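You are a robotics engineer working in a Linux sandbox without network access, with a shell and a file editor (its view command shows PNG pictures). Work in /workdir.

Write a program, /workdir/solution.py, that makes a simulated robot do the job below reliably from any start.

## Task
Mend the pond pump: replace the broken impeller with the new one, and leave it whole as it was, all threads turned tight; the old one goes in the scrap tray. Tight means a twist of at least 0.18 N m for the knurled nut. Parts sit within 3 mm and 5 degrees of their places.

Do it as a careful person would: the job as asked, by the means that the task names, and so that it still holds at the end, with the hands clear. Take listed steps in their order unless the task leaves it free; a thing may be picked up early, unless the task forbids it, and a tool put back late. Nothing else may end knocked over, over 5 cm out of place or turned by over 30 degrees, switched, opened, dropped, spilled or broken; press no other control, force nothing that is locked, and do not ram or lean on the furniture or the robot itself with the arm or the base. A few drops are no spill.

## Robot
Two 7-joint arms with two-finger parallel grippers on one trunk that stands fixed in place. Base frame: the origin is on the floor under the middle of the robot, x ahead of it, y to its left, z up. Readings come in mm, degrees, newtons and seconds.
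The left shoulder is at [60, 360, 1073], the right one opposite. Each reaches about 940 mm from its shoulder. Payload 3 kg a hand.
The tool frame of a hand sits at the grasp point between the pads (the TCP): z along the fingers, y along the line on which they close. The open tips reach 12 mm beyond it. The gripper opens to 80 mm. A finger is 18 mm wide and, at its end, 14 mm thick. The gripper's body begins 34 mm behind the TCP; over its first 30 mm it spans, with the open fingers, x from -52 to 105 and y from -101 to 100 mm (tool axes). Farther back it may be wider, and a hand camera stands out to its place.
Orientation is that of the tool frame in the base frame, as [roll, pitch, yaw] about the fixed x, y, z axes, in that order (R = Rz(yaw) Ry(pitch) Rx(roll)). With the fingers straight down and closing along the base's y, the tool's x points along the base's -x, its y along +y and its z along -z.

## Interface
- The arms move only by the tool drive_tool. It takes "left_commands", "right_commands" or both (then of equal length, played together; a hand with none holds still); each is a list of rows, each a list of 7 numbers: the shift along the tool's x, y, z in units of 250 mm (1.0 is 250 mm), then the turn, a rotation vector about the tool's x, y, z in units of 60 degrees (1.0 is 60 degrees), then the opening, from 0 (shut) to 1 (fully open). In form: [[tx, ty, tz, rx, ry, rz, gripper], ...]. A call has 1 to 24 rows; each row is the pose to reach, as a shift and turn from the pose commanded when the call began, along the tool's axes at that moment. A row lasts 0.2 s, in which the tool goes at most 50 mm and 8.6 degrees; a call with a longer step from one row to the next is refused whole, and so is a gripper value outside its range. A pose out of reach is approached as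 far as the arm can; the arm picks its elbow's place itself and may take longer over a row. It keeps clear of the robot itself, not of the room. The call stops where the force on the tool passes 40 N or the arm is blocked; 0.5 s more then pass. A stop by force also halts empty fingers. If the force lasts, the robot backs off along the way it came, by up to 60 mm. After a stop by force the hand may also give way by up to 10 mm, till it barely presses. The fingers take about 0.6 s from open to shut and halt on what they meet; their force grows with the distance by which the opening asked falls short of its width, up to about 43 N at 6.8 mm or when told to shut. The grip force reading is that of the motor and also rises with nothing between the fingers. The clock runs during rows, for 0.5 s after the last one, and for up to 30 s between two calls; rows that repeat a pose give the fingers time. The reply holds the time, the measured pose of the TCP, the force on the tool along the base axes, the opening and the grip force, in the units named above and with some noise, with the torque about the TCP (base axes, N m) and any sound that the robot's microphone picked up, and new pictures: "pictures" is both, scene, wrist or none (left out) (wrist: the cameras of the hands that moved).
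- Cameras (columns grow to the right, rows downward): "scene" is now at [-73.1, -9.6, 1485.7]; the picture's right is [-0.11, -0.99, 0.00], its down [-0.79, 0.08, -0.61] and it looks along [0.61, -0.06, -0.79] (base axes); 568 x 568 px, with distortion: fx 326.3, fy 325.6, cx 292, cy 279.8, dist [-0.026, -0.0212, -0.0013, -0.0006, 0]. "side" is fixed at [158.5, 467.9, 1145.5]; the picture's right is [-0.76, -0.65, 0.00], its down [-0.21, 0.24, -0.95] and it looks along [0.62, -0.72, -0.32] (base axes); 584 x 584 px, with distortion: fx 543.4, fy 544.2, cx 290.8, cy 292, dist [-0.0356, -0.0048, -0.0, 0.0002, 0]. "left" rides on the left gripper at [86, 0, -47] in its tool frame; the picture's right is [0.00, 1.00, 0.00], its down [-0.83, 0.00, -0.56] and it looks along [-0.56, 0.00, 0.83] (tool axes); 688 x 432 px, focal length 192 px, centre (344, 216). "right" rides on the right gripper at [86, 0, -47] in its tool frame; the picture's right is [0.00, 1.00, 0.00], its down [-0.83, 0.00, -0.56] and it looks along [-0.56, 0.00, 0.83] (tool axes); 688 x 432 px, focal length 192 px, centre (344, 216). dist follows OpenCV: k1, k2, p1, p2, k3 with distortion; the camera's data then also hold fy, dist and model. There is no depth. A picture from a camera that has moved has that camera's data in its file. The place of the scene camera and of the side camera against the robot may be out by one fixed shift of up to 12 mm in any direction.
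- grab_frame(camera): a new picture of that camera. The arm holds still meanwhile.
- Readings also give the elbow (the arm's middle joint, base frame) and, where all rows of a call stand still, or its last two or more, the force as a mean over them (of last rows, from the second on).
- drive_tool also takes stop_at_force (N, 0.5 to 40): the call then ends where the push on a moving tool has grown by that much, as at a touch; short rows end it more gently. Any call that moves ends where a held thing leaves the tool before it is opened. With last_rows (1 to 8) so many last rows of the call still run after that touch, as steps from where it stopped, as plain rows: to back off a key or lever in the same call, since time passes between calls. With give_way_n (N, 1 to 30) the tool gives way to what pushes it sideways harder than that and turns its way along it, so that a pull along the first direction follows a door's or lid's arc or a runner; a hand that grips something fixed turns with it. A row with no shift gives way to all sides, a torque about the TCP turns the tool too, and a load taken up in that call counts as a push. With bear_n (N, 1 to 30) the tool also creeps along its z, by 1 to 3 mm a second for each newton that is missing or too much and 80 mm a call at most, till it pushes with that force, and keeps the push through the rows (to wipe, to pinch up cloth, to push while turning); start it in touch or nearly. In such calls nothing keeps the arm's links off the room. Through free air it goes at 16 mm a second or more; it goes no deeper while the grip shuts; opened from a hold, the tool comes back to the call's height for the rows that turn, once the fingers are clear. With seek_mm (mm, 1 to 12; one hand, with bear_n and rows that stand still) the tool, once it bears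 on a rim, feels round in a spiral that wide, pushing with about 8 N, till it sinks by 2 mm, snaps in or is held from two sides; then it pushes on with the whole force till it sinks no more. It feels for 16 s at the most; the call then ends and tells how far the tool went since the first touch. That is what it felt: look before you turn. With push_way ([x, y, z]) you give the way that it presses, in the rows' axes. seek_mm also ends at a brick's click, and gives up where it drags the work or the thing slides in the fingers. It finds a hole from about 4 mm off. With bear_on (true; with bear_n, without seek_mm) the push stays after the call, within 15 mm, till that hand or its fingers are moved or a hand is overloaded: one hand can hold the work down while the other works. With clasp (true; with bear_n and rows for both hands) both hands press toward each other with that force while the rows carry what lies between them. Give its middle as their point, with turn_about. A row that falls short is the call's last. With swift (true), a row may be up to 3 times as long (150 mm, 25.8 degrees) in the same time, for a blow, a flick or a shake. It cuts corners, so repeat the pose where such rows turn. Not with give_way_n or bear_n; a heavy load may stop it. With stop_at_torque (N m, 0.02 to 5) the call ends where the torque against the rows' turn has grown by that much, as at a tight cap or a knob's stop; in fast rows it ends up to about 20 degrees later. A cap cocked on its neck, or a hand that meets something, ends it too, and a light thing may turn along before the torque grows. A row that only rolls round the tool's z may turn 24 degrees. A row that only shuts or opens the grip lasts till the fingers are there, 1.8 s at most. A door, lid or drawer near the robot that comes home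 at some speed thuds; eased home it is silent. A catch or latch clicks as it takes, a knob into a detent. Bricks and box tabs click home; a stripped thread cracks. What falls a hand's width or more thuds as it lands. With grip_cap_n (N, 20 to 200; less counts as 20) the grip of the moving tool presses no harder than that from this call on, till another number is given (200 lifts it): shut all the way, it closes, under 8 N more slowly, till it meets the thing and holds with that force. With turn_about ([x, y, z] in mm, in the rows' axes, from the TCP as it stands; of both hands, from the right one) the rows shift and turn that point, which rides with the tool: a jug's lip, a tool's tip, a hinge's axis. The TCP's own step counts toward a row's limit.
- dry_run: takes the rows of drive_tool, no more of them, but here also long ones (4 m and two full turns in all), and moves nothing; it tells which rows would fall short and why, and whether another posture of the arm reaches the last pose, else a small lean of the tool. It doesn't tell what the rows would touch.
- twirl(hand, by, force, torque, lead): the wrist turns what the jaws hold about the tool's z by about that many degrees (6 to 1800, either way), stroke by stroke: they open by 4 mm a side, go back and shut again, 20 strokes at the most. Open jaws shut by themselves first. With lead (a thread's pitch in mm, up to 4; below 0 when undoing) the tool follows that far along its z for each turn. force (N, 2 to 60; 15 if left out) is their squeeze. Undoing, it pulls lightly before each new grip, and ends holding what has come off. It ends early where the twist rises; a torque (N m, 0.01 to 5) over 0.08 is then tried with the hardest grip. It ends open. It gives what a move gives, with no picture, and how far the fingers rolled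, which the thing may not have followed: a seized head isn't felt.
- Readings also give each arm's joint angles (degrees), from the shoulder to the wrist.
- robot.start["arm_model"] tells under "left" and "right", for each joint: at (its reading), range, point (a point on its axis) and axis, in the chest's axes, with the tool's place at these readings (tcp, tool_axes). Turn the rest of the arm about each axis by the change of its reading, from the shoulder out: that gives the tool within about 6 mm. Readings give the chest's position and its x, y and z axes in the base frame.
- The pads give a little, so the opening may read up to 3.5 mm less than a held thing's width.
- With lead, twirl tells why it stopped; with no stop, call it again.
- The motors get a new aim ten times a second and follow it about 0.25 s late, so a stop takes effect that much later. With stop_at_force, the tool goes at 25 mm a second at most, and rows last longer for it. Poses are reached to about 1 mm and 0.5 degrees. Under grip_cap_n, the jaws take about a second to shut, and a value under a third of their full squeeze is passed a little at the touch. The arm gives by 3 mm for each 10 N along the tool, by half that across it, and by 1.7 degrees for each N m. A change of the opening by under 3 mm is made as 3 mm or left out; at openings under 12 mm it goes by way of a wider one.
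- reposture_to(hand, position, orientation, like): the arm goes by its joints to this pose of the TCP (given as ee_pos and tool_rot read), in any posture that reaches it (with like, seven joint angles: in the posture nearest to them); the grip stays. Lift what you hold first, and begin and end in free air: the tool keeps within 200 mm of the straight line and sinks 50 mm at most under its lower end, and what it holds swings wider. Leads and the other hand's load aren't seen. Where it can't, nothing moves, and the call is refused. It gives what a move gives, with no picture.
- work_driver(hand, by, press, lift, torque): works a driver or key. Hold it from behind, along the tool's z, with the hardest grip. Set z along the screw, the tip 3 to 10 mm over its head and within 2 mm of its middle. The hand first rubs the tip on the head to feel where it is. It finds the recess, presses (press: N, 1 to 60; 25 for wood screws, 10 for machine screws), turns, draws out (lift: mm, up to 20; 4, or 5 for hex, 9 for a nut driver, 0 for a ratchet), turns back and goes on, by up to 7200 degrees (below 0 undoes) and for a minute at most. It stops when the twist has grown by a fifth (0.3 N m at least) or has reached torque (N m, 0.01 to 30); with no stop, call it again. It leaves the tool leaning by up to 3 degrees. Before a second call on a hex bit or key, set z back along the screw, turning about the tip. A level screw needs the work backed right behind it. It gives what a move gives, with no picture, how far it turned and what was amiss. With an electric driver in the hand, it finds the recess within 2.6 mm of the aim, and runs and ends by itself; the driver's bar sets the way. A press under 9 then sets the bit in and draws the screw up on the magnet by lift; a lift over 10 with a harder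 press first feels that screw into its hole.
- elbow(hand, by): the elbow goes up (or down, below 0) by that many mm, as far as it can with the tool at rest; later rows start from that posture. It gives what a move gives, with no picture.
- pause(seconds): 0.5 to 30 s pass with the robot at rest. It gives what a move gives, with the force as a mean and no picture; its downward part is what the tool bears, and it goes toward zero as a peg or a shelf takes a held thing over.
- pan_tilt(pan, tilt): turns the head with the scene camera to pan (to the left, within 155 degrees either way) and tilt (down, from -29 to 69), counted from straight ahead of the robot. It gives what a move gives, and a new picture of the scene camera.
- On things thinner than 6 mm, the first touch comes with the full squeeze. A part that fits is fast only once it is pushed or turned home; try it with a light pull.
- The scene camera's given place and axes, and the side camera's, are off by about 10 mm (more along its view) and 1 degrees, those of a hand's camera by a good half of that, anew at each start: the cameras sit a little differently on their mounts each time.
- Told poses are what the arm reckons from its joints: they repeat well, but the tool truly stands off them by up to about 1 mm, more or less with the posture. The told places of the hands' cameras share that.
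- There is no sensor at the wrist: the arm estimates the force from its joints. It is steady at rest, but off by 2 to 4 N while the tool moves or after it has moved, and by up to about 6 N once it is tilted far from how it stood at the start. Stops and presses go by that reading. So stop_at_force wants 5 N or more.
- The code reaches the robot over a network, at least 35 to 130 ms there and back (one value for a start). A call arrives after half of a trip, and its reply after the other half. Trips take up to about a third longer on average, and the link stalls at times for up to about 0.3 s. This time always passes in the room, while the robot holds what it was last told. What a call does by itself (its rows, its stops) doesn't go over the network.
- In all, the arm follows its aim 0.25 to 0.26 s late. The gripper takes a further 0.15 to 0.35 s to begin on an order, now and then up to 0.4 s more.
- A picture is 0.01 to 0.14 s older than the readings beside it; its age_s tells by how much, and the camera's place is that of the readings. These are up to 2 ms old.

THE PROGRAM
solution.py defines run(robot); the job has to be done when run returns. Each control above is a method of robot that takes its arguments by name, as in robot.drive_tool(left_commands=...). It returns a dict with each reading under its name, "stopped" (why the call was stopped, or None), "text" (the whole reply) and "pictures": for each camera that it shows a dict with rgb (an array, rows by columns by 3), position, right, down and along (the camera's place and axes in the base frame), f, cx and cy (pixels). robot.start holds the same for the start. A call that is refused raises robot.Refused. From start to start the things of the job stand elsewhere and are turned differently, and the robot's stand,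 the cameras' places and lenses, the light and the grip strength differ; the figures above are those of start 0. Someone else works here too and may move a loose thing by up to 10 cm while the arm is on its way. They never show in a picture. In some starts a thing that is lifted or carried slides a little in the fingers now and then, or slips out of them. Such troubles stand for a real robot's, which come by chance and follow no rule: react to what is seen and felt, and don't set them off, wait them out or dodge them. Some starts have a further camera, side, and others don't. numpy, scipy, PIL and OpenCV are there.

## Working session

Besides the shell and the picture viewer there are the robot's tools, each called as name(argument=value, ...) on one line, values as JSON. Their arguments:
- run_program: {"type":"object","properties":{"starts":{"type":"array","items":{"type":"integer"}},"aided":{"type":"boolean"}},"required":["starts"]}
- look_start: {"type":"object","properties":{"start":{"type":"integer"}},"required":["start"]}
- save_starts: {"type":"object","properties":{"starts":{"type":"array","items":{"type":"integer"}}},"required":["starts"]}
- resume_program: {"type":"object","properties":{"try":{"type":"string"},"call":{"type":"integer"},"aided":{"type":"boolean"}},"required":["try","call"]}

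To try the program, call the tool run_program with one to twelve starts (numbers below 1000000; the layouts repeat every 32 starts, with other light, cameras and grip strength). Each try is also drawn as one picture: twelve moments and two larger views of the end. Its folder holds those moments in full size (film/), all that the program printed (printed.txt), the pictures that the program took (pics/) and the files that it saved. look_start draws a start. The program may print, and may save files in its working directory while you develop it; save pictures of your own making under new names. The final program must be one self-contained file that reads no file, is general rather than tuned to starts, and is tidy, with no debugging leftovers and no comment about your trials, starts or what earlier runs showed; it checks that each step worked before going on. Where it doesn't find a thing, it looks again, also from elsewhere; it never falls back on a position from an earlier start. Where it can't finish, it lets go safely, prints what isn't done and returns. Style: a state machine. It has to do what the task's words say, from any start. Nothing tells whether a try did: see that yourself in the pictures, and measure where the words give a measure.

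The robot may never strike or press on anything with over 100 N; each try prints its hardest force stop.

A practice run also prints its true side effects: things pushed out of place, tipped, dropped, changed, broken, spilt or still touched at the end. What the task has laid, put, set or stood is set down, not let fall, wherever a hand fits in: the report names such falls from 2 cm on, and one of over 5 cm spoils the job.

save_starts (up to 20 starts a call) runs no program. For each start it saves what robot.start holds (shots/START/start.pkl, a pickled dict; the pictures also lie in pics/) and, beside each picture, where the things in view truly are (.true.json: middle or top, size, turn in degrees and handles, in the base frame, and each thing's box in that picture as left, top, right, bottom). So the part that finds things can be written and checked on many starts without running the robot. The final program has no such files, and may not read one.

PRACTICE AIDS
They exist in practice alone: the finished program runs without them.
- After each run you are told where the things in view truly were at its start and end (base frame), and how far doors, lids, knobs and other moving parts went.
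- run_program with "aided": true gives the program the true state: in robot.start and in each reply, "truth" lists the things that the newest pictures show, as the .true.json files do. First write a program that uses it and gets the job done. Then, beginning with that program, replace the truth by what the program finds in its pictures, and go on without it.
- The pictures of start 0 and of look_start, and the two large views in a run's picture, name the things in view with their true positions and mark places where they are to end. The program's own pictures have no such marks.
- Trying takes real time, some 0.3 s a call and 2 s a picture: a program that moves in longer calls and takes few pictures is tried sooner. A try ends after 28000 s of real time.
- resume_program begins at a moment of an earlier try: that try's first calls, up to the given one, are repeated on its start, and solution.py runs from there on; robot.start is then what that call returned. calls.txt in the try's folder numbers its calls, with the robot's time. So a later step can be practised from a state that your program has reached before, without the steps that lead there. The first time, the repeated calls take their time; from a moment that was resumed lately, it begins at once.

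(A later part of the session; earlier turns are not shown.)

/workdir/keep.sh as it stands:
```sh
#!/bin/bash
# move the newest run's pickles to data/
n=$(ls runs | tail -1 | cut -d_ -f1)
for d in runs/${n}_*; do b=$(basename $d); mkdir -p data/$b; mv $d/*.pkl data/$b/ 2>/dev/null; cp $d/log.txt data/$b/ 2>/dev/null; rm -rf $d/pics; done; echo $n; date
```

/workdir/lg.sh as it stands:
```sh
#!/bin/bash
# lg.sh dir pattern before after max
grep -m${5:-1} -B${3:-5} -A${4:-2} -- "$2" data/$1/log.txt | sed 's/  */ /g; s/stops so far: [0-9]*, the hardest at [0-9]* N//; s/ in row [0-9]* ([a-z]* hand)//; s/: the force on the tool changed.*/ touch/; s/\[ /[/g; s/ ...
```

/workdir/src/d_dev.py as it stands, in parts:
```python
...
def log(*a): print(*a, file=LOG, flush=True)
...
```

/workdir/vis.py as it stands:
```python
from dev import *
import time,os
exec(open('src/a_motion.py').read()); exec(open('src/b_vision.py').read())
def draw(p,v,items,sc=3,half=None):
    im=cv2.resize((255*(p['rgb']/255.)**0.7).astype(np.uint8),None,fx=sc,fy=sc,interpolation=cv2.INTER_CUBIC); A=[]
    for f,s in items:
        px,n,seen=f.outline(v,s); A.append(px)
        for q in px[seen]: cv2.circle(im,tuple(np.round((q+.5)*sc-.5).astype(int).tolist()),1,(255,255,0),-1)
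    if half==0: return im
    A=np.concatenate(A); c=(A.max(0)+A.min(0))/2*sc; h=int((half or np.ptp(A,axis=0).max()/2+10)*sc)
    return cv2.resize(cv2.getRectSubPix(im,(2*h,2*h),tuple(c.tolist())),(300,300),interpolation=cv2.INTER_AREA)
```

run_program(starts=[33,43,13,46,51,25,62,37,40,39,53,58], aided=true)

```text
start 33: the program ran to its end; ended at 1097 s after 522 calls; force stops 0; side effects: none; picture: runs/020_start33/film.png
truly, at the start (base frame, mm): pump housing middle [662.0, 134.0, 783.0], turned -85.0 degrees; new impeller middle [717.0, 352.0, 774.0], turned -152.0 degrees; pump cover middle [647.0, 140.0, 826.0], turned -85.0 degrees; knurled nut middle [651.0, 89.0, 824.0], turned -85.0 degrees; knurled nut middle [601.0, 162.0, 824.0], turned -85.0 degrees; strainer cage middle [647.0, 140.0, 840.0], turned -85.0 degrees; scrap tray top [798.0, -65.0, 744.0], turned -87.0 degrees; parts board middle [767.0, 464.0, 753.0], turned -87.0 degrees; scrap tray middle [798.0, -65.0, 755.0], turned -87.0 degrees
truly, at the end (base frame, mm): pump housing middle [660.0, 136.0, 783.0], turned -85.0 degrees; new impeller middle [645.0, 142.0, 796.0], turned -152.0 degrees; pump cover middle [645.0, 142.0, 826.0], turned -85.0 degrees; knurled nut middle [649.0, 91.0, 824.0], turned -169.0 degrees; knurled nut middle [598.0, 164.0, 824.0], turned -116.0 degrees; strainer cage middle [645.0, 142.0, 840.0], turned -85.0 degrees; broken impeller middle [802.0, -67.0, 765.0], turned 105.0 degrees; scrap tray top [798.0, -65.0, 744.0], turned -86.0 degrees
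Trying to take the cover off: the pump cover slipped out of the fingers.
Trying to put the broken impeller in the tray: the broken impeller slipped out of the fingers.
Trying to put the broken impeller in the tray: the broken impeller slipped out of the fingers.
The pump is mended.

start 43: the program ran to its end; ended at 1099 s after 537 calls; force stops 0; side effects: none; picture: runs/020_start43/film.png
truly, at the start (base frame, mm): pump housing middle [741.0, 152.0, 783.0], turned -97.0 degrees; new impeller middle [643.0, 499.0, 774.0], turned 49.0 degrees; pump cover middle [727.0, 161.0, 826.0], turned -97.0 degrees; knurled nut middle [686.0, 191.0, 824.0], turned -97.0 degrees; strainer cage middle [727.0, 161.0, 840.0], turned -97.0 degrees; scrap tray top [778.0, -61.0, 744.0], turned -87.0 degrees; scrap tray middle [778.0, -61.0, 755.0], turned -87.0 degrees
truly, at the end (base frame, mm): pump housing middle [741.0, 153.0, 783.0], turned -98.0 degrees; new impeller middle [728.0, 162.0, 796.0], turned 42.0 degrees; pump cover middle [729.0, 162.0, 826.0], turned -98.0 degrees; knurled nut middle [721.0, 112.0, 824.0], turned 166.0 degrees; knurled nut middle [687.0, 193.0, 824.0], turned 167.0 degrees; strainer cage middle [728.0, 162.0, 840.0], turned -97.0 degrees; broken impeller middle [781.0, -61.0, 778.0], turned -97.0 degrees; scrap tray top [778.0, -61.0, 744.0], turned -87.0 degrees
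Trying to undo the nuts: the knurled nut slipped out of the fingers.
Trying to seat the new impeller: the new impeller slipped out of the fingers.
Trying to press the cage on: the strainer cage slipped out of the fingers.
The pump is mended.

start 13: the program ran to its end; ended at 1123 s after 540 calls; force stops 0; side effects: none; picture: runs/020_start13/film.png
truly, at the start (base frame, mm): pump housing middle [726.0, 91.0, 783.0], turned -80.0 degrees; new impeller middle [707.0, 270.0, 774.0], turned -64.0 degrees; pump cover middle [710.0, 95.0, 826.0], turned -80.0 degrees; knurled nut middle [719.0, 45.0, 824.0], turned -80.0 degrees; knurled nut middle [749.0, 128.0, 824.0], turned -80.0 degrees; knurled nut middle [662.0, 112.0, 824.0], turned -80.0 degrees; strainer cage middle [710.0, 95.0, 840.0], turned -80.0 degrees; scrap tray top [849.0, -148.0, 744.0], turned -93.0 degrees; scrap tray middle [849.0, -148.0, 755.0], turned -93.0 degrees; parts board middle [873.0, 381.0, 753.0], turned -93.0 degrees
truly, at the end (base frame, mm): pump housing middle [726.0, 91.0, 783.0], turned -81.0 degrees; new impeller middle [710.0, 96.0, 796.0], turned -127.0 degrees; pump cover middle [711.0, 96.0, 826.0], turned -81.0 degrees; knurled nut middle [719.0, 46.0, 824.0], turned -158.0 degrees; knurled nut middle [750.0, 128.0, 824.0], turned 78.0 degrees; knurled nut middle [663.0, 114.0, 824.0], turned -112.0 degrees; strainer cage middle [711.0, 96.0, 840.0], turned -80.0 degrees; broken impeller middle [853.0, -153.0, 765.0], turned -130.0 degrees; scrap tray top [849.0, -148.0, 744.0], turned -93.0 degrees
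Trying to put the broken impeller in the tray: the broken impeller slipped out of the fingers.
Trying to seat the new impeller: the new impeller slipped out of the fingers.
Trying to turn the nuts tight: the knurled nut slipped out of the fingers.
The pump is mended.

start 46: the program ran to its end; ended at 1135 s after 516 calls; force stops 0; side effects: none; picture: runs/020_start46/film.png
truly, at the start (base frame, mm): pump housing middle [749.0, 80.0, 783.0], turned -110.0 degrees; new impeller middle [761.0, 410.0, 774.0], turned 128.0 degrees; pump cover middle [738.0, 91.0, 826.0], turned -110.0 degrees; knurled nut middle [720.0, 44.0, 824.0], turned -110.0 degrees; knurled nut middle [706.0, 131.0, 824.0], turned -110.0 degrees; strainer cage middle [738.0, 91.0, 840.0], turned -110.0 degrees; scrap tray top [849.0, -157.0, 744.0], turned -91.0 degrees; scrap tray middle [849.0, -157.0, 755.0], turned -91.0 degrees; parts board middle [863.0, 373.0, 753.0], turned -91.0 degrees
truly, at the end (base frame, mm): pump housing middle [749.0, 80.0, 783.0], turned -111.0 degrees; new impeller middle [738.0, 92.0, 796.0], turned 127.0 degrees; pump cover middle [738.0, 92.0, 826.0], turned -110.0 degrees; knurled nut middle [720.0, 44.0, 824.0], turned 64.0 degrees; knurled nut middle [706.0, 132.0, 824.0], turned -160.0 degrees; strainer cage middle [738.0, 92.0, 840.0], turned -110.0 degrees; broken impeller middle [853.0, -157.0, 778.0], turned -111.0 degrees; scrap tray top [849.0, -157.0, 744.0], turned -91.0 degrees
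Trying to undo the nuts: the knurled nut slipped out of the fingers.
Trying to turn the nuts tight: the knurled nut slipped out of the fingers.
Trying to turn the nuts tight: the knurled nut slipped out of the fingers.
The pump is mended.

start 51: the program ran to its end; ended at 1179 s after 542 calls; force stops 0; side effects: none; picture: runs/020_start51/film.png
truly, at the start (base frame, mm): pump housing middle [775.0, 31.0, 783.0], turned -140.0 degrees; new impeller middle [745.0, 251.0, 774.0], turned -117.0 degrees; pump cover middle [771.0, 46.0, 826.0], turned -140.0 degrees; knurled nut middle [732.0, 13.0, 824.0], turned -140.0 degrees; knurled nut middle [762.0, 97.0, 824.0], turned -140.0 degrees; strainer cage middle [771.0, 46.0, 840.0], turned -140.0 degrees; scrap tray top [841.0, -180.0, 744.0], turned -96.0 degrees; scrap tray middle [841.0, -180.0, 755.0], turned -96.0 degrees
truly, at the end (base frame, mm): pump housing middle [772.0, 33.0, 783.0], turned -140.0 degrees; new impeller middle [768.0, 48.0, 796.0], turned -122.0 degrees; pump cover middle [768.0, 48.0, 826.0], turned -140.0 degrees; knurled nut middle [728.0, 15.0, 824.0], turned -165.0 degrees; knurled nut middle [758.0, 98.0, 824.0], turned -169.0 degrees; strainer cage middle [767.0, 48.0, 840.0], turned -135.0 degrees; broken impeller middle [844.0, -181.0, 778.0], turned -141.0 degrees; scrap tray top [841.0, -180.0, 744.0], turned -96.0 degrees
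Trying to undo the nuts: the knurled nut slipped out of the fingers.
Trying to undo the nuts: the knurled nut slipped out of the fingers.
Trying to seat the new impeller: the new impeller slipped out of the fingers.
Trying to turn the nuts tight: the knurled nut is not where it was.
The pump is mended.

start 25: the program ran to its end; ended at 1136 s after 523 calls; force stops 0; side effects: none; picture: runs/020_start25/film.png
truly, at the start (base frame, mm): pump housing middle [739.0, 338.0, 783.0], turned -73.0 degrees; new impeller middle [603.0, 574.0, 774.0], turned -52.0 degrees; pump cover middle [723.0, 341.0, 826.0], turned -73.0 degrees; knurled nut middle [758.0, 378.0, 824.0], turned -73.0 degrees; knurled nut middle [673.0, 352.0, 824.0], turned -73.0 degrees; strainer cage middle [723.0, 341.0, 840.0], turned -73.0 degrees; scrap tray top [785.0, 14.0, 744.0], turned -81.0 degrees; scrap tray middle [785.0, 14.0, 755.0], turned -81.0 degrees
truly, at the end (base frame, mm): pump housing middle [738.0, 339.0, 783.0], turned -74.0 degrees; new impeller middle [723.0, 342.0, 796.0], turned -53.0 degrees; pump cover middle [723.0, 342.0, 826.0], turned -73.0 degrees; knurled nut middle [737.0, 293.0, 824.0], turned -167.0 degrees; knurled nut middle [757.0, 379.0, 824.0], turned 169.0 degrees; knurled nut middle [673.0, 354.0, 824.0], turned -175.0 degrees; strainer cage middle [722.0, 342.0, 840.0], turned -73.0 degrees; broken impeller middle [789.0, 12.0, 778.0], turned -73.0 degrees; scrap tray top [785.0, 14.0, 744.0], turned -81.0 degrees
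Trying to seat the new impeller: the new impeller slipped out of the fingers.
Trying to turn the nuts tight: the knurled nut slipped out of the fingers.
Trying to turn the nuts tight: the knurled nut slipped out of the fingers.
The pump is mended.

start 62: the program ran to its end; ended at 1142 s after 560 calls; force stops 0; side effects: none; picture: runs/020_start62/film.png
truly, at the start (base frame, mm): pump housing middle [683.0, 334.0, 783.0], turned -57.0 degrees; new impeller middle [533.0, 507.0, 774.0], turned -102.0 degrees; pump cover middle [667.0, 332.0, 826.0], turned -57.0 degrees; knurled nut middle [690.0, 377.0, 824.0], turned -57.0 degrees; knurled nut middle [616.0, 329.0, 824.0], turned -57.0 degrees; strainer cage middle [667.0, 332.0, 840.0], turned -57.0 degrees; scrap tray top [817.0, 50.0, 744.0], turned -79.0 degrees
truly, at the end (base frame, mm): pump housing middle [682.0, 335.0, 783.0], turned -56.0 degrees; new impeller middle [666.0, 333.0, 796.0], turned 160.0 degrees; pump cover middle [666.0, 333.0, 826.0], turned -56.0 degrees; knurled nut middle [688.0, 379.0, 824.0], turned -149.0 degrees; knurled nut middle [615.0, 329.0, 824.0], turned -121.0 degrees; strainer cage middle [666.0, 333.0, 840.0], turned -57.0 degrees; broken impeller middle [821.0, 47.0, 778.0], turned -56.0 degrees; scrap tray top [817.0, 50.0, 744.0], turned -79.0 degrees
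Trying to put the broken impeller in the tray: the broken impeller slipped out of the fingers.
Trying to seat the new impeller: the new impeller slipped out of the fingers.
Trying to turn the nuts tight: the knurled nut slipped out of the fingers.
The pump is mended.

start 37: the program ran to its end; ended at 1079 s after 521 calls; force stops 0; side effects: none; picture: runs/020_start37/film.png
truly, at the start (base frame, mm): pump housing middle [709.0, 351.0, 783.0], turned -139.0 degrees; new impeller middle [709.0, 635.0, 774.0], turned 97.0 degrees; pump cover middle [704.0, 366.0, 826.0], turned -139.0 degrees; knurled nut middle [666.0, 333.0, 824.0], turned -139.0 degrees; knurled nut middle [695.0, 417.0, 824.0], turned -139.0 degrees; strainer cage middle [704.0, 366.0, 840.0], turned -139.0 degrees; scrap tray top [804.0, 73.0, 744.0], turned -76.0 degrees; scrap tray middle [804.0, 73.0, 755.0], turned -76.0 degrees
truly, at the end (base frame, mm): pump housing middle [708.0, 352.0, 783.0], turned -140.0 degrees; new impeller middle [704.0, 367.0, 796.0], turned -137.0 degrees; pump cover middle [705.0, 368.0, 826.0], turned -140.0 degrees; knurled nut middle [665.0, 334.0, 824.0], turned 94.0 degrees; knurled nut middle [752.0, 350.0, 824.0], turned -179.0 degrees; knurled nut middle [695.0, 418.0, 824.0], turned 118.0 degrees; strainer cage middle [704.0, 367.0, 840.0], turned -139.0 degrees; broken impeller middle [796.0, 107.0, 778.0], turned -139.0 degrees; scrap tray top [804.0, 73.0, 744.0], turned -76.0 degrees
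Trying to put the broken impeller in the tray: the broken impeller slipped out of the fingers.
Trying to seat the new impeller: the new impeller slipped out of the fingers.
Trying to seat the cover: the pump cover slipped out of the fingers.
The pump is mended.

start 40: the program ran to its end; ended at 1261 s after 575 calls; force stops 0; side effects: none; picture: runs/020_start40/film.png
truly, at the start (base frame, mm): pump housing middle [753.0, -70.0, 783.0], turned -59.0 degrees; new impeller middle [694.0, 320.0, 774.0], turned -47.0 degrees; pump cover middle [737.0, -71.0, 826.0], turned -59.0 degrees; knurled nut middle [761.0, -26.0, 824.0], turned -59.0 degrees; knurled nut middle [686.0, -72.0, 824.0], turned -59.0 degrees; strainer cage middle [737.0, -71.0, 840.0], turned -59.0 degrees; scrap tray top [802.0, -302.0, 744.0], turned -95.0 degrees; parts board middle [733.0, 239.0, 753.0], turned -105.0 degrees; scrap tray middle [802.0, -302.0, 755.0], turned -95.0 degrees
truly, at the end (base frame, mm): pump housing middle [749.0, -69.0, 783.0], turned -58.0 degrees; new impeller middle [733.0, -71.0, 796.0], turned -139.0 degrees; pump cover middle [733.0, -72.0, 826.0], turned -58.0 degrees; knurled nut middle [757.0, -26.0, 824.0], turned -152.0 degrees; knurled nut middle [682.0, -73.0, 824.0], turned 111.0 degrees; strainer cage middle [733.0, -71.0, 840.0], turned -59.0 degrees; broken impeller middle [805.0, -306.0, 778.0], turned -58.0 degrees; scrap tray top [802.0, -302.0, 744.0], turned -95.0 degrees
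Trying to seat the new impeller: the new impeller slipped out of the fingers.
Trying to turn the nuts tight: the knurled nut slipped out of the fingers.
Trying to turn the nuts tight: the knurled nut is not where it was.
Trying to turn the nuts tight: the knurled nut slipped out of the fingers.
The pump is mended.

start 39: the program ran to its end; ended at 2598 s after 787 calls; force stops 0; side effects: none; picture: runs/020_start39/film.png
truly, at the start (base frame, mm): pump housing middle [774.0, -35.0, 783.0], turned -65.0 degrees; new impeller middle [759.0, 314.0, 774.0], turned 90.0 degrees; pump cover middle [757.0, -34.0, 826.0], turned -65.0 degrees; knurled nut middle [787.0, 7.0, 824.0], turned -65.0 degrees; knurled nut middle [707.0, -30.0, 824.0], turned -65.0 degrees; strainer cage middle [757.0, -34.0, 840.0], turned -65.0 degrees; scrap tray top [798.0, -246.0, 744.0], turned -94.0 degrees; scrap tray middle [798.0, -246.0, 755.0], turned -94.0 degrees; parts board middle [832.0, 283.0, 753.0], turned -94.0 degrees
truly, at the end (base frame, mm): pump housing middle [771.0, -36.0, 783.0], turned -66.0 degrees; new impeller middle [754.0, -35.0, 796.0], turned 88.0 degrees; pump cover middle [755.0, -37.0, 826.0], turned -66.0 degrees; knurled nut middle [784.0, 6.0, 824.0], turned -163.0 degrees; knurled nut middle [704.0, -31.0, 824.0], turned -118.0 degrees; strainer cage middle [754.0, -36.0, 840.0], turned -67.0 degrees; broken impeller middle [801.0, -249.0, 778.0], turned -64.0 degrees; scrap tray top [798.0, -246.0, 744.0], turned -94.0 degrees
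Trying to seat the new impeller: the new impeller slipped out of the fingers.
Trying to turn the nuts tight: the knurled nut slipped out of the fingers.
Trying to turn the nuts tight: the knurled nut is not where it was.
Trying to turn the nuts tight: the knurled nut is not where it was.
Trying to turn the nuts tight: the knurled nut is not to be found.
Trying to turn the nuts tight: the knurled nut is not where it was.
Trying to turn the nuts tight: the knurled nut missed its seat.
Trying to press the cage on: the strainer cage slipped out of the fingers.
The pump is mended.

start 53: the program ran to its end; ended at 223 s after 80 calls; force stops 0; side effects: none; picture: runs/020_start53/film.png
truly, at the start (base frame, mm): pump housing middle [725.0, 217.0, 783.0], turned -46.0 degrees; new impeller middle [553.0, 486.0, 765.0], turned -120.0 degrees; pump cover middle [710.0, 212.0, 826.0], turned -46.0 degrees; knurled nut middle [724.0, 261.0, 824.0], turned -46.0 degrees; knurled nut middle [660.0, 200.0, 824.0], turned -46.0 degrees; strainer cage middle [710.0, 212.0, 840.0], turned -46.0 degrees; scrap tray top [829.0, -29.0, 744.0], turned -78.0 degrees; scrap tray middle [829.0, -29.0, 755.0], turned -78.0 degrees
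truly, at the end (base frame, mm): pump housing middle [724.0, 217.0, 783.0], turned -46.0 degrees; new impeller middle [553.0, 486.0, 765.0], turned -120.0 degrees; pump cover middle [709.0, 212.0, 826.0], turned -46.0 degrees; knurled nut middle [716.0, 238.0, 829.0], turned 166.0 degrees; knurled nut middle [723.0, 261.0, 824.0], turned -46.0 degrees; knurled nut middle [660.0, 200.0, 824.0], turned -46.0 degrees; strainer cage middle [762.0, 588.0, 777.0], turned -46.0 degrees; broken impeller middle [709.0, 212.0, 796.0], turned -46.0 degrees; scrap tray top [829.0, -29.0, 744.0], turned -78.0 degrees
Trying to undo the nuts: the knurled nut slipped out of the fingers.
Trying to undo the nuts: the knurled nut is out of reach.
Trying to undo the nuts: the knurled nut is out of reach.
Trying to undo the nuts: the knurled nut is out of reach.
Trying to undo the nuts: the knurled nut is out of reach.
Trying to undo the nuts: the knurled nut is out of reach.
Trying to undo the nuts: the knurled nut is out of reach.
Trying to undo the nuts: the knurled nut is out of reach.
Not done: undo the nuts; take the cover off; put the broken impeller in the tray; seat the new impeller; seat the cover; turn the nuts tight; slide the pump back to its place; press the cage on

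start 58: the program ran to its end; ended at 1111 s after 530 calls; force stops 1, the hardest at 40 N; side effects: none; picture: runs/020_start58/film.png
truly, at the start (base frame, mm): pump housing middle [746.0, 216.0, 783.0], turned -82.0 degrees; new impeller middle [579.0, 266.0, 774.0], turned 30.0 degrees; pump cover middle [730.0, 221.0, 826.0], turned -82.0 degrees; knurled nut middle [737.0, 171.0, 824.0], turned -82.0 degrees; knurled nut middle [683.0, 241.0, 824.0], turned -82.0 degrees; strainer cage middle [730.0, 221.0, 840.0], turned -82.0 degrees; scrap tray top [855.0, -44.0, 744.0], turned -78.0 degrees; parts board middle [741.0, 473.0, 753.0], turned -78.0 degrees; scrap tray middle [855.0, -44.0, 755.0], turned -78.0 degrees
truly, at the end (base frame, mm): pump housing middle [743.0, 218.0, 783.0], turned -82.0 degrees; new impeller middle [728.0, 223.0, 796.0], turned 30.0 degrees; pump cover middle [728.0, 223.0, 826.0], turned -82.0 degrees; knurled nut middle [768.0, 254.0, 824.0], turned 107.0 degrees; knurled nut middle [680.0, 242.0, 824.0], turned -165.0 degrees; strainer cage middle [728.0, 223.0, 840.0], turned -82.0 degrees; broken impeller middle [859.0, -49.0, 765.0], turned 167.0 degrees; scrap tray top [856.0, -44.0, 744.0], turned -78.0 degrees
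Trying to undo the nuts: the knurled nut slipped out of the fingers.
Trying to put the broken impeller in the tray: the broken impeller slipped out of the fingers.
Trying to seat the new impeller: the new impeller slipped out of the fingers.
The pump is mended.
```

```bash
cd /workdir && ./keep.sh; cat > rep.sh <<'E'
#!/bin/bash
for d in data/$1_*; do echo "== $d $(grep -c . $d/log.txt)"; grep -h '^!!\|INJECT drop\|leant on\|REFUSED\|Traceback\|Error' $d/log.txt | sed 's/  */ /g; s/^\([0-9]* [0-9]*s [lr] [a-z_.]*\).*\(leant on.*\)/\1 \2/' | grep -v "${2:-slipped out}" | uniq -c | cut -c5-170; grep -h 'stops so far' $d/log.txt | sed 's/^\([0-9]* [0-9]*s [lr] [a-z_.]*\).*stops so far: \([0-9]*\), the hardest at \([0-9]*\) N.*/\1 STOP \2 \3/' | awk '{k=$(NF-1); if(k!=p)print; p=k}'; done
E
chmod +x rep.sh; ./rep.sh 020
```

```text
020
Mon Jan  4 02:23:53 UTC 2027
== data/020_start13 854
  1 INJECT drop broken impeller [703.5 2.4 899. -51. 0.2]
  1 INJECT drop new impeller [ 708.4 245.8 868.4 -135.4 -0.1]
  1 INJECT drop knurled nut [ 769.1 191.3 838.7 -140.1 0.1]
  1 !! The pump is mended.
== data/020_start25 816
  1 INJECT drop new impeller [ 656.7 469.9 868.2 -105.1 0. ]
  1 INJECT drop knurled nut [690.6 414.7 843.8 3.8 -0.2]
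  1 INJECT drop knurled nut [779.6 483.4 816.7 -95.3 -0. ]
  1 !! The pump is mended.
== data/020_start33 827
  1 INJECT drop pump cover [ 683.5 170.5 864.1 -115.4 0. ]
  1 INJECT drop broken impeller [ 653.5 72.2 900.8 -115.8 0. ]
  1 INJECT drop broken impeller [ 730.9 -128.4 813.4 72.7 0.1]
  1 !! The pump is mended.
== data/020_start37 822
  1 INJECT drop broken impeller [802.3 90.9 845.6 -19.3 -8.2]
  1 INJECT drop new impeller [ 707.5 562.5 845.8 -104.7 -0.1]
  1 INJECT drop pump cover [ 640. 487. 861.5 -109.2 0.1]
  1 !! The pump is mended.
== data/020_start39 1467
  1 INJECT drop new impeller [721.8 227.3 820.4 -15. -0.6]
  1 INJECT drop knurled nut [ 704.7 -233.7 799.9 70.8 0.2]
  2 !! Trying to turn the nuts tight: the knurled nut is not where it was.
  1 !! Trying to turn the nuts tight: the knurled nut is not to be found.
  1 !! Trying to turn the nuts tight: the knurled nut is not where it was.
  1 !! Trying to turn the nuts tight: the knurled nut missed its seat.
  1 INJECT drop strainer cage [ 768.6 -432.6 838.7 120.2 0.1]
  1 !! The pump is mended.
== data/020_start40 919
  1 INJECT drop new impeller [680. 198. 845.5 -15. -0.3]
  1 INJECT drop knurled nut [ 712.3 -243.5 817.2 -28.8 -0. ]
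  1 !! Trying to turn the nuts tight: the knurled nut is not where it was.
  1 !! The pump is mended.
== data/020_start43 830
  1 INJECT drop knurled nut [ 777.9 311.6 793.8 -142.3 -0.1]
  1 INJECT drop new impeller [ 667.3 402.6 846.6 -120.2 -0.1]
  1 INJECT drop strainer cage [ 649.4 -11.6 875.4 -149.9 0.5]
  1 !! The pump is mended.
== data/020_start46 809
  1 INJECT drop knurled nut [ 676.2 -28. 823.4 -158.4 0.1]
  1 INJECT drop knurled nut [757.7 388.5 799. -50.6 -0.2]
  1 INJECT drop knurled nut [698.6 247.7 772.6 -50.6 0.1]
  1 !! The pump is mended.
== data/020_start51 881
  1 INJECT drop knurled nut [ 796.1 172.9 823. -152.3 -0. ]
  1 INJECT drop knurled nut [687.5 249.5 802.7 -5.1 -0.1]
  1 INJECT drop new impeller [ 729. 162.6 901.1 -135.2 -0.1]
  1 !! Trying to turn the nuts tight: the knurled nut is not where it was.
  1 !! The pump is mended.
== data/020_start53 168
  1 INJECT drop knurled nut [706.2 238.3 872. -61.2 -0.1]
  7 !! Trying to undo the nuts: the knurled nut is out of reach.
  1 !! Not done: undo the nuts; take the cover off; put the broken impeller in the tray; seat the new impeller; seat the cover; turn the nuts tight; slide the pump ba
== data/020_start58 820
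  1 INJECT drop knurled nut [671.3 120.8 839.4 -14.5 0.2]
  1 INJECT drop broken impeller [745.9 21.8 845.8 22.8 -28.2]
  1 INJECT drop new impeller [ 600.1 258.9 869.1 -135. 0. ]
  1 !! The pump is mended.
256 607s l new_in.check_seat.feel_top.feel_down.rise._play STOP 1 40
== data/020_start62 885
  1 INJECT drop broken impeller [762.1 242.2 868. -86.2 -0.2]
  1 INJECT drop new impeller [577.1 449.3 869.2 -90. -0.1]
  1 INJECT drop knurled nut [ 651.6 460.1 822.5 -102.3 -0.1]
  1 !! The pump is mended.
```

```bash
cd /workdir && sed -i 's/s\/\\. \/ \/g/s\/\\. \/ \/g; s\/\\._play\/\/g; s\/\\._lift\/\/g/' lg.sh && W=220 ./lg.sh 020_start58 "stops so far" 14 6; echo; W=260 ./lg.sh 020_start53 "INJECT drop" 3 45 | grep -v "= find"; cat crop2.py dev.py
```

```text
 pic 57 
 = find blue 0.74[592.7 261.7 740 0 0.]
 = sight new impeller table [592.7 261.7 740 0 0.]
 = plan_move new impeller cost 42 grip [592.7 261.7 804 15 0.] leave [727.8 221.6 826 15 0.] stance [727.8 221.6 762 0 0.]
246 589s l new_in.install.pick.reach_round [592.4 261.7 835.4 14.9 -0.2] F [-0.3 0.2 1.] T -0.05 g 34.4
247 591s l new_in.install.pick.reach_round.creep [593 261.9 803.9 14.9 -0.2] F [0.8 0.6 1.7] T 0.05 g 34.4
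248 592s l new_in.install.pick.shut_on.jaws [593 261.9 804 14.9 -0.2] F [0.8 0.7 1.7] T 0.04 g 13.2
249 595s l new_in.install.bring_over.travel [728.4 221.8 886.5 14.9 -0.2] F [0.2 0.3 1.7] T -0.12 g 13.2
250 596s l new_in.install [728.4 221.7 877.6 14.9 -0.2] F [-0.1 0.6 2.2] T -0.03 g 13.2
251 601s l new_in.install.feel_down.rise [728.4 221.9 825.8 14.9 -0.2] F [0.7 -0.2 2.7] T -0.09 g 13.2 stopped touch
252 602s l new_in.install.let_go.jaws [728.4 221.9 825.7 14.9 -0.2] F [0.7 -0.2 2.8] T -0.1 g 34.4
253 603s l new_in.install.let_go [728.4 221.7 857.8 14.9 -0.2] F [0.5 -0.4 1.5] T -0.06 g 34.4
254 604s l new_in.check_seat.feel_top.jaws [728.3 221.6 858.1 14.9 -0.2] F [0.4 -0.4 1.6] T -0.05 g 0.0
255 605s l new_in.check_seat.feel_top [728.3 221.7 854 14.9 -0.2] F [1 -0.2 2.5] T -0.12 g 0.0
256 607s l new_in.check_seat.feel_top.feel_down.rise [728.1 221.5 842.1 14.9 -0.2] F [0.7 0.6 1.6] T -0.02 g 0.0  stopped: the force on the tool passed its limit at 40 N (the readings are from after the stop); the comman
 = feel_top new impeller 0.1
257 608s l new_in.check_seat.rise [728.1 221.8 856.9 14.9 -0.2] F [0.2 -0.8 1.6] T -0.01 g 0.0 
===== cover_on after call 257
258 610s l cover_on.install.measure_pump.look_at_pump.look_round.look.travel [727.9 222 885.7 63.2 0.] F [0.9 -0.2 1.9] T -0.05 g 79.6 
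 pic 58 new impeller [728, 222, 796] y30 t0
259 613s l cover_on.install.measure_pump.look_at_pump.look_round.look.travel [727.5 221.7 884.9 -56.7 0.1] F [0.6 -0.4 1.5] T 0.0 g 79.6 

69 152s l nuts_off.lift.rise [743.5 175.5 855.8 -61.3 -0.1] F [0.7 -1.4 0.1] T 0.12 g 25.5
70 154s l nuts_off.put.bring_over.travel [718.7 216.7 871.6 -61.3 -0.2] F [-0.3 -2.8 0.4] T 0.23 g 25.5
71 155s l nuts_off.put.bring_over.travel [706.2 238.3 872 -61.2 -0.1] F [0.1 -1.5 -0.2] T 0.07 g 35.5
INJECT drop knurled nut [706.2 238.3 872 -61.2 -0.1]
!! Trying to undo the nuts: the knurled nut slipped out of the fingers.
72 156s l free_hand.jaws [706.2 238.3 871.9 -61.2 -0.1] F [0.1 -1.6 -0.2] T 0.09 g 43.5
73 158s l free_hand [706.9 238.6 906.8 -61.2 -0.1] F [-1.1 -1 -1.1] T 0.07 g 43.5
74 159s l tidy_up.locate.scan.look_round.look.travel [706.8 238.5 934.6 -60.7 -0.1] F [-1.6 -0.1 -0.2] T 0.05 g 80.0
 pic 19 knurled nut [716, 238, 829] y166 t90
75 161s l tidy_up.locate.scan.look_round.look.travel [706.6 238.1 934.1 39.2 -0.1] F [-0.1 -1.3 0.2] T 0.16 g 80.0
 pic 20 
 = hunt glinting 0.67[715.5 205 827.7 123.5 33.6] 0.53[719.8 179.6 816.5 108.1 81.8] 0.53[720.1 179.6 816.2 108.4 81.4]
76 190s l tidy_up.locate.examine.scan.look_round.look.travel [712 211.1 914.4 62.1 -0.1] F [0.4 -0.3 1.2] T 0.12 g 80.0 cpu 26.9
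 pic 21 
77 192s l tidy_up.locate.examine.scan.look_round.look.travel [711.9 210.7 914.1 -57.9 0.1] F [-0.6 0.9 0.8] T 0.09 g 80.0
 pic 22 
78 195s l tidy_up.locate.examine.scan.look_round.look.travel [712.3 210.4 914.8 -177.9 0.2] F [0.2 -2.3 0.3] T 0.24 g 80.0
 pic 23 
 = hunt glinting 0.53[719.1 190.7 807.6 117.6 42.2] 0.43[714.9 199 805.5 0 0.] 0.40[723.2 211.2 823.5 176.3 35.1]
 = examine knurled nut True table [719.1 190.7 807.6 117.6 42.2]
 = locate knurled nut table [719.1 190.7 807.6 117.6 42.2]
!! Trying to undo the nuts: the knurled nut is out of reach.
!! Trying to undo the nuts: the knurled nut is out of reach.
!! Trying to undo the nuts: the knurled nut is out of reach.
!! Trying to undo the nuts: the knurled nut is out of reach.
!! Trying to undo the nuts: the knurled nut is out of reach.
!! Trying to undo the nuts: the knurled nut is out of reach.
!! Trying to undo the nuts: the knurled nut is out of reach.
79 221s l withdraw.rest.travel [595.9 164.6 989.9 -20 0.] F [0.6 -0.5 -0.7] T 0.15 g 80.0 cpu 23.1
80 223s l withdraw.rest.unwind [378.7 343.9 1060.2 -3.2 -0.1] F [1.4 -2.2 -1.] T 0.03 g 80.0 q [3 -41.9 -0.1 158.2 0 63.6 -0.3]
!! Not done: undo the nuts; take the cover off; put the broken impeller in the tray; seat the new impeller; seat the cover; turn the nuts tight; slide the pump back to its place; press the cage on
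from vis import *
def crop(p,c,half=28,size=200,items=()):
    v=View(p,p['mount']); c=np.array(c,float); d=c-v.place; d/=norm(d)
    r=np.cross(d,UP); r/=norm(r); u=np.cross(d,r)
    g=np.linspace(-half,half,size); X=c+g[None,:,None]*r+g[:,None,None]*u
    uv=v.pixel(X).astype(np.float32); im=cv2.remap(p['rgb'],uv[...,0],uv[...,1],cv2.INTER_CUBIC)
    return (255*(im/255.)**0.7).astype(np.uint8)
def pic(d,n): return load(f'data/{d}/v{n:03d}.pkl')
import pickle,glob,cv2,numpy as np
from scipy.spatial.transform import Rotation as Rot
np.set_printoptions(precision=2, suppress=True, linewidth=200)
def load(f):
    p=pickle.load(open(f,'rb')); p['rgb']=cv2.imdecode(np.frombuffer(p.pop('png'),np.uint8),1)[...,::-1].copy(); p['file']=f
    return p
def loadall(pat): return [load(f) for f in sorted(glob.glob(pat))]
def tool(p):
    r=p['read'];h=p['cam']
    return np.array(r[h+'_ee_pos']),Rot.from_euler('xyz',r[h+'_tool_rot'],degrees=True).as_matrix()
def grid(ims,cols,out='pics/m.png',sc=1,labels=None):
    ims=[np.dstack([i]*3) if i.ndim==2 else i for i in ims]
    ims=[cv2.resize(np.ascontiguousarray(i),None,fx=sc,fy=sc,interpolation=cv2.INTER_CUBIC if sc>1 else cv2.INTER_AREA) for i in ims]
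    if labels:
        for i,l in zip(ims,labels): cv2.putText(i,str(l),(3,14),0,0.45,(255,255,0),1)
    H=max(i.shape[0] for i in ims);W=max(i.shape[1] for i in ims);rows=(len(ims)+cols-1)//cols
    g=np.zeros((rows*H,cols*W,3),np.uint8)
    for k,i in enumerate(ims): g[k//cols*H:k//cols*H+i.shape[0],k%cols*W:k%cols*W+i.shape[1]]=i
    cv2.imwrite(out,g[...,::-1])
def tr(p,name): return [t for t in p['truth'] if t['name']==name]
```

```bash
cd /workdir && W=250 ./lg.sh 020_start39 "INJECT drop knurled" 3 620 | grep "= hunt\|= exam\|!!\|= sight\|= plan_move\|pic.*nut\|INJECT\|shut_on\|feel_down" | head -120
```

```text
275 590s r nuts_on.install.pick.shut_on.jaws [690.6 -330.1 758 70.8 0.2] F [-1.5 0.4 1.3] T 0.15 g 25.2
INJECT drop knurled nut [704.7 -233.7 799.9 70.8 0.2]
!! Trying to turn the nuts tight: the knurled nut slipped out of the fingers.
 pic 56 knurled nut [728, -246, 754] y-100 t134
 = hunt glinting 0.73[739.6 -248.1 744.1 173.4 48.3] 0.73[728.5 -254.4 750.9 121.1 48.1] 0.72[733.1 -248.9 749.3 155.9 44.7]
 = hunt glinting 0.46[738.8 -250.3 744.5 159.4 47.9] 0.43[735 -244.6 743.9 207.6 38.5] 0.42[735.1 -243.4 746 216.7 41.1]
 = examine knurled nut False lost [704.7 -233.7 740 0 0.]
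 = hunt glinting 0.63[732.4 -248.9 747.5 153.4 37.7] 0.61[723.2 -254.8 752.6 98.1 40.5] 0.56[734.9 -247.1 748 169.7 47.5]
 = hunt glinting 0.62[710.1 -58 825.8 0 0.] 0.61[710 -58.2 826.2 0 0.] 0.60[715.6 -61.3 829.9 174.5 37.8]
 = hunt glinting 0.50[707.3 -61.2 826.1 0 0.] 0.49[706.8 -61 826.1 0 0.] 0.39[704.1 -64.4 833.2 67.2 37.8]
 = examine knurled nut True table [707.3 -61.2 826.1 0 0.]
 = plan_move knurled nut cost 83 grip [707.3 -61.2 844.1 -15 0.] leave [674 -324 758 -15 0.] stance [674 -324 740 0 0.]
 = sight knurled nut table [708.6 -61.1 826.1 0 0.]
 = plan_move knurled nut cost 79 grip [708.6 -61.1 844.1 120 0.] leave [674 -324 758 120 0.] stance [674 -324 740 0 0.]
 = sight knurled nut table [705.6 -60.5 826.1 0 0.]
 = plan_move knurled nut cost 81 grip [705.6 -60.5 844.1 30 0.] leave [674 -324 758 30 0.] stance [674 -324 740 0 0.]
!! Trying to turn the nuts tight: the knurled nut is not where it was.
 = hunt glinting 0.62[709.6 -57.5 826 0 0.] 0.58[708 -61.3 826.2 0 0.] 0.55[714.6 -62.1 832.1 168 36.9]
 = hunt glinting 0.52[707.4 -61.1 826.3 0 0.] 0.50[707.1 -61 826.2 0 0.] 0.38[720.9 -73.7 813.5 132.9 42.5]
 = examine knurled nut True table [707.4 -61.1 826.3 0 0.]
 = plan_move knurled nut cost 82 grip [707.4 -61.1 844.3 120 0.] leave [674 -324 758 120 0.] stance [674 -324 740 0 0.]
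 = sight knurled nut table [705.7 -60.2 826.3 0 0.]
 = plan_move knurled nut cost 79 grip [705.7 -60.2 844.3 30 0.] leave [674 -324 758 30 0.] stance [674 -324 740 0 0.]
!! Trying to turn the nuts tight: the knurled nut is not where it was.
 = hunt glinting 0.60[709.8 -56.8 825.2 0 0.] 0.57[707.9 -61.3 826 0 0.] 0.55[711.1 -49.9 827 261.6 33.]
 = hunt glinting 0.48[707.7 -61.2 826 0 0.] 0.47[707.2 -61.2 826 0 0.] 0.36[707.1 -55.6 849.6 0 180.]
 = examine knurled nut False lost [705.7 -60.2 826.3 0 0.]
 = hunt glinting 0.62[705.6 -59.8 833.4 0 0.] 0.61[705.6 -59.9 833.6 0 0.] 0.60[710.2 -57.4 825.8 0 0.]
 = hunt glinting 0.25[732.4 -8.2 803.1 281.2 38.4] 0.25[723.8 -12.7 800 324.2 45.1] 0.24[788.8 -58.2 743.1 52.6 55.6]
 = examine knurled nut False lost [705.7 -60.2 826.3 0 0.]
 = hunt glinting 0.65[830 292.6 760.2 242.5 48.] 0.60[852.8 303.4 742.3 233.8 51.6] 0.59[841.1 299 750.3 218.3 50.6]
 = hunt glinting 0.48[824.6 290 759.9 319.2 39.8] 0.41[835.8 279.4 742 0 0.] 0.38[833.4 297.8 756.5 262.1 39.]
 = examine knurled nut False lost [705.7 -60.2 826.3 0 0.]
 = hunt glinting 0.63[732.2 -247.9 748.2 155.7 37.] 0.63[733.2 -243.3 748.2 185.8 39.5] 0.61[723.8 -255.2 750.4 98.1 41.]
 = hunt glinting 0.46[735.9 -244.3 744.2 205.7 40.] 0.45[736 -244.3 744.4 205.8 40.2] 0.45[735.8 -244.1 744.6 207.4 39.2]
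 = examine knurled nut False lost [705.7 -60.2 826.3 0 0.]
 = hunt glinting 0.62[705.3 -58.3 806 0 180.] 0.61[705.4 -58.5 780.8 0 0.] 0.49[702.7 -52.6 815.7 0 0.]
 = hunt glinting 0.64[841.8 277.6 758.2 147.5 39.8] 0.62[842 277.5 749.3 152.5 47.2] 0.61[843.6 286.1 756.9 195.9 39.7]
 = hunt glinting 0.44[741.2 -387.5 742.2 0 0.] 0.36[720.2 -390.5 812.3 83.2 47.5] 0.34[764.2 -536.8 806.2 274.1 49.1]
 = hunt glinting 0.32[718.3 -404.1 791.7 -8.7 97.8] 0.31[755.6 -408.1 772.3 283.4 90.8] 0.27[770.5 -428.9 767.3 101.9 88.7]
 = examine knurled nut False lost [705.7 -60.2 826.3 0 0.]
 = hunt glinting 0.30[778.9 -523.2 825.6 -5.5 49.1] 0.29[769.4 -494 799 0 0.] 0.29[769.5 -494 799 0 0.]
 = examine knurled nut False lost [705.7 -60.2 826.3 0 0.]
 = hunt glinting 0.33[726.1 -599 770.5 266.7 84.4] 0.32[702.4 -597.3 773.8 266.5 84.6] 0.28[584 -588.1 815.4 32.1 57.]
 = examine knurled nut False lost [705.7 -60.2 826.3 0 0.]
!! Trying to turn the nuts tight: the knurled nut is not to be found.
 = hunt glinting 0.58[708.4 -61.4 826.3 0 0.] 0.58[709.9 -57.1 825.5 0 0.] 0.57[715.4 -52.3 828.5 226 37.1]
 = hunt glinting 0.56[707.5 -61.1 826.2 0 0.] 0.55[707.5 -61.1 826.2 0 0.] 0.41[716.1 -55.3 830.6 195.9 38.4]
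 = examine knurled nut True table [707.5 -61.1 826.2 0 0.]
 = plan_move knurled nut cost 82 grip [707.5 -61.1 844.2 90 0.] leave [674 -324 758 90 0.] stance [674 -324 740 0 0.]
!! Trying to turn the nuts tight: the knurled nut is not where it was.
 = hunt glinting 0.58[708.3 -61.3 826.2 0 0.] 0.58[708.2 -61.3 826.1 0 0.] 0.52[715.8 -61 831.9 171.5 41.7]
 = hunt glinting 0.50[706.9 -61.3 825.6 0 0.] 0.49[706.5 -61 825.8 0 0.] 0.41[716 -58.4 830.1 182.8 36.4]
 = examine knurled nut False lost [707.5 -61.1 826.2 0 0.]
 = hunt glinting 0.58[800.2 -12.5 775.8 214.1 46.4] 0.57[705 -59.9 834.1 0 0.] 0.57[705 -59.9 834.1 0 0.]
 = hunt glinting 0.28[791.4 -57.9 743.3 62.2 52.2] 0.26[741 -28.5 811.9 62.8 42.2] 0.25[732.6 -6.2 824.7 316.1 91.4]
 = examine knurled nut False lost [707.5 -61.1 826.2 0 0.]
 = hunt glinting 0.66[827 290.1 764.8 243 53.] 0.65[831.2 291.4 759.8 233.6 46.8] 0.63[829.9 293 759.4 244.2 46.9]
 = hunt glinting 0.42[834.2 289.5 751.3 0 0.] 0.41[834.1 274.2 764.5 104.5 50.1] 0.39[837.8 290.9 765.6 229.5 51.7]
 = examine knurled nut False lost [707.5 -61.1 826.2 0 0.]
 = hunt glinting 0.41[833.4 290.6 749.6 0 0.] 0.40[816.5 290.1 750.1 354.5 43.] 0.33[834.3 280.4 770.3 0 180.]
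 = examine knurled nut False lost [707.5 -61.1 826.2 0 0.]
 = hunt glinting 0.70[731.4 -248 747.9 155.2 31.1] 0.64[732.4 -245.9 748.4 172.1 36.1] 0.61[733.4 -242.9 750.2 189.2 42.5]
 = hunt glinting 0.42[734.3 -247.8 749.8 163.6 48.2] 0.42[726.4 -253.7 750.7 112.3 42.3] 0.41[734.3 -248.4 749.7 161.2 49.]
 = examine knurled nut False lost [707.5 -61.1 826.2 0 0.]
 = hunt glinting 0.62[705 -58.3 807 0 180.] 0.62[704.9 -58.3 806.9 0 180.] 0.62[705.1 -58.3 780 0 0.]
 = hunt glinting 0.63[841 281.8 749.6 176.1 42.2] 0.62[843.4 278 748.1 159.5 47.9] 0.62[843.4 285.9 755.3 197.6 37.1]
 = hunt glinting 0.46[650.6 -178.1 807.6 276.5 45.3] 0.38[805.2 -497.6 798.5 -5.7 44.7] 0.37[739.5 -393.9 742.1 0 0.]
 = hunt glinting 0.64[736.1 -241.5 751.6 191.9 55.2] 0.61[735.7 -243.8 745.2 188.2 39.3] 0.53[735 -240.4 746.7 205.8 43.8]
 = examine knurled nut True table [736.1 -241.5 751.6 -168.1 55.2]
 = plan_move knurled nut cost 277 grip [724.4 -244 761.3 11.9 -36.] leave [643.1 -299.8 755.4 11.9 19.2] stance [642 -300 740 191.9 0.]
 = sight knurled nut table [730.9 -245.8 751.6 180 55.2]
 = plan_move knurled nut cost 263 grip [719 -245.8 761.3 -0 -36.] leave [643.2 -300 755.4 -0 19.2] stance [642 -300 740 180 0.]
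 = sight knurled nut table [732.7 -246.5 751.6 171.6 55.2]
 = plan_move knurled nut cost 302 grip [720.9 -244.8 761.3 -8.4 -36.] leave [643.2 -300.2 755.4 -8.4 19.2] stance [642 -300 740 171.6 0.]
 = sight knurled nut table [732.6 -247.3 751.6 166.1 55.2]
 = plan_move knurled nut cost 349 grip [721 -244.4 761.3 -13.9 -36.] leave [643.1 -300.3 755.4 -13.9 19.2] stance [642 -300 740 166.1 0.]
413 1620s r nuts_on.install.set_aside.pick.shut_on.jaws [721.6 -244.4 761.4 -13.9 -35.9] F [-2.1 0.2 0.] T 0.12 g 24.4
417 1627s r nuts_on.install.set_aside.put.feel_down.rise [643.7 -300.8 757.9 -13.9 19.1] F [-0.7 0.6 -1.5] T 0.09 g 24.4 stopped touch
 = hunt glinting 0.65[641.3 -300 757.7 0 180.] 0.65[641.3 -300 757.7 0 180.] 0.65[641.3 -300 757.7 0 180.]
 = examine knurled nut True table [641.3 -300 756.6 0 180.]
 = plan_move knurled nut cost 878 grip [641.3 -300 756 150 40.] leave [647.9 -303.4 758.8 150 -20.] stance [648.4 -303.7 759.1 150 120.]
 = sight knurled nut table [640.6 -300.2 756.6 0 180.]
 = plan_move knurled nut cost 877 grip [640.6 -300.2 756 150 40.] leave [647.9 -303.4 758.8 150 -20.] stance [648.4 -303.7 759.1 150 120.]
426 1679s r nuts_on.install.set_aside.pick.shut_on.jaws [640.5 -300.3 755.3 149.9 39.7] F [-2.1 2.1 0.3] T 0.14 g 24.9
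428 1683s r nuts_on.install.set_aside.put.feel_down.rise [647.9 -302.7 759 150.2 -20.1] F [-0.9 -0.8 0.2] T 0.11 g 24.9 stopped touch
 = hunt glinting 0.63[624.5 -291 758.1 0 180.] 0.63[624.5 -291 758.2 0 180.] 0.63[624.5 -291 758.2 0 180.]
 = examine knurled nut True table [624.5 -291 756.6 0 180.]
 = plan_move knurled nut cost 884 grip [624.5 -291 755.9 45 44.] leave [637.1 -304.9 758.2 45 -20.] stance [636.6 -305.4 758.5 45 116.]
 = sight knurled nut table [625.3 -290.4 756.6 0 180.]
 = plan_move knurled nut cost 883 grip [625.3 -290.4 755.9 45 44.] leave [637.1 -304.9 758.2 45 -20.] stance [636.6 -305.4 758.5 45 116.]
437 1735s r nuts_on.install.set_aside.pick.shut_on.jaws [625.8 -290.6 755.6 45.1 44.] F [-1.7 0.2 0.1] T 0.28 g 24.4
439 1739s r nuts_on.install.set_aside.put.feel_down.rise [637.9 -305.4 758.6 45.1 -19.8] F [-1.2 0.3 0.8] T 0.1 g 24.4 stopped touch
 pic 162 knurled nut [653, -283, 748] y-79 t180
 = hunt glinting 0.61[652.2 -283.2 757.8 0 180.] 0.61[652.2 -283.1 757.8 0 180.] 0.61[652.2 -283.1 757.8 0 180.]
 = examine knurled nut True table [652.2 -283.2 756.6 0 180.]
 = plan_move knurled nut cost 873 grip [652.2 -283.2 755.9 150 44.] leave [648.1 -303.5 758.2 150 -20.] stance [648.6 -303.8 758.5 150 116.]
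 = sight knurled nut table [651.7 -283.2 756.6 0 180.]
 = plan_move knurled nut cost 874 grip [651.7 -283.2 755.9 150 44.] leave [648.1 -303.5 758.2 150 -20.] stance [648.6 -303.8 758.5 150 116.]
448 1790s r nuts_on.install.set_aside.pick.shut_on.jaws [651.8 -283 756 150 43.7] F [-3.7 -0.1 1.5] T 0.3 g 24.6
450 1795s r nuts_on.install.set_aside.put.feel_down.rise [648.5 -303.5 758.5 150.1 -19.9] F [-0.9 0.1 -0.2] T 0.15 g 24.4 stopped touch
 pic 166 knurled nut [627, -293, 748] y-78 t180
 = hunt glinting 0.63[627 -292.3 757.9 0 180.] 0.63[627 -292.3 757.9 0 180.] 0.63[627 -292.3 757.9 0 180.]
 = examine knurled nut True table [627 -292.3 756.6 0 180.]
 = plan_move knurled nut cost 889 grip [627 -292.3 756 45 40.] leave [637.2 -304.8 758.8 45 -20.] stance [636.8 -305.2 759.1 45 120.]
 = sight knurled nut table [627.5 -292.2 756.6 0 180.]
 = plan_move knurled nut cost 886 grip [627.5 -292.2 756 45 40.] leave [637.2 -304.8 758.8 45 -20.] stance [636.8 -305.2 759.1 45 120.]
459 1846s r nuts_on.install.set_aside.pick.shut_on.jaws [627.8 -292.3 756.1 45.2 40.] F [-0.9 0 -0.6] T 0.22 g 24.9
461 1850s r nuts_on.install.set_aside.put.feel_down.rise [637.3 -305.2 759.2 45.1 -20.1] F [-2.8 1 1.3] T -0.07 g 24.9 stopped touch
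 = hunt glinting 0.65[650.7 -280.7 758 0 180.] 0.65[650.7 -280.7 758 0 180.] 0.65[650.7 -280.7 758 0 180.]
 = examine knurled nut True table [650.7 -280.7 756.6 0 180.]
 = plan_move knurled nut cost 878 grip [650.7 -280.7 755.9 150 44.] leave [648.1 -303.5 758.2 150 -20.] stance [648.6 -303.8 758.5 150 116.]
 = sight knurled nut table [650.2 -280.3 756.6 0 180.]
 = plan_move knurled nut cost 877 grip [650.2 -280.3 756 150 40.] leave [647.9 -303.4 758.8 150 -20.] stance [648.4 -303.7 759.1 150 120.]
470 1902s r nuts_on.install.set_aside.pick.shut_on.jaws [650.5 -280.3 756.2 150.1 40.1] F [-2.3 1.2 0.5] T 0.17 g 24.4
472 1906s r nuts_on.install.set_aside.put.feel_down.rise [648.2 -303.2 759.4 150.3 -20.] F [-1.4 0.2 0.7] T 0.3 g 24.4 stopped touch
 pic 174 knurled nut [626, -295, 748] y-28 t180
 = hunt glinting 0.64[626.1 -294.7 758 0 180.] 0.64[626.1 -294.7 758.1 0 180.] 0.64[626.1 -294.7 758.1 0 180.]
 = examine knurled nut True table [626.1 -294.7 756.6 0 180.]
 = plan_move knurled nut cost 987 grip [626.1 -294.7 755.4 150 -20.] leave [732.7 -10.4 837.1 120 60.] stance [732.1 -9.3 837.3 300 100.]
```

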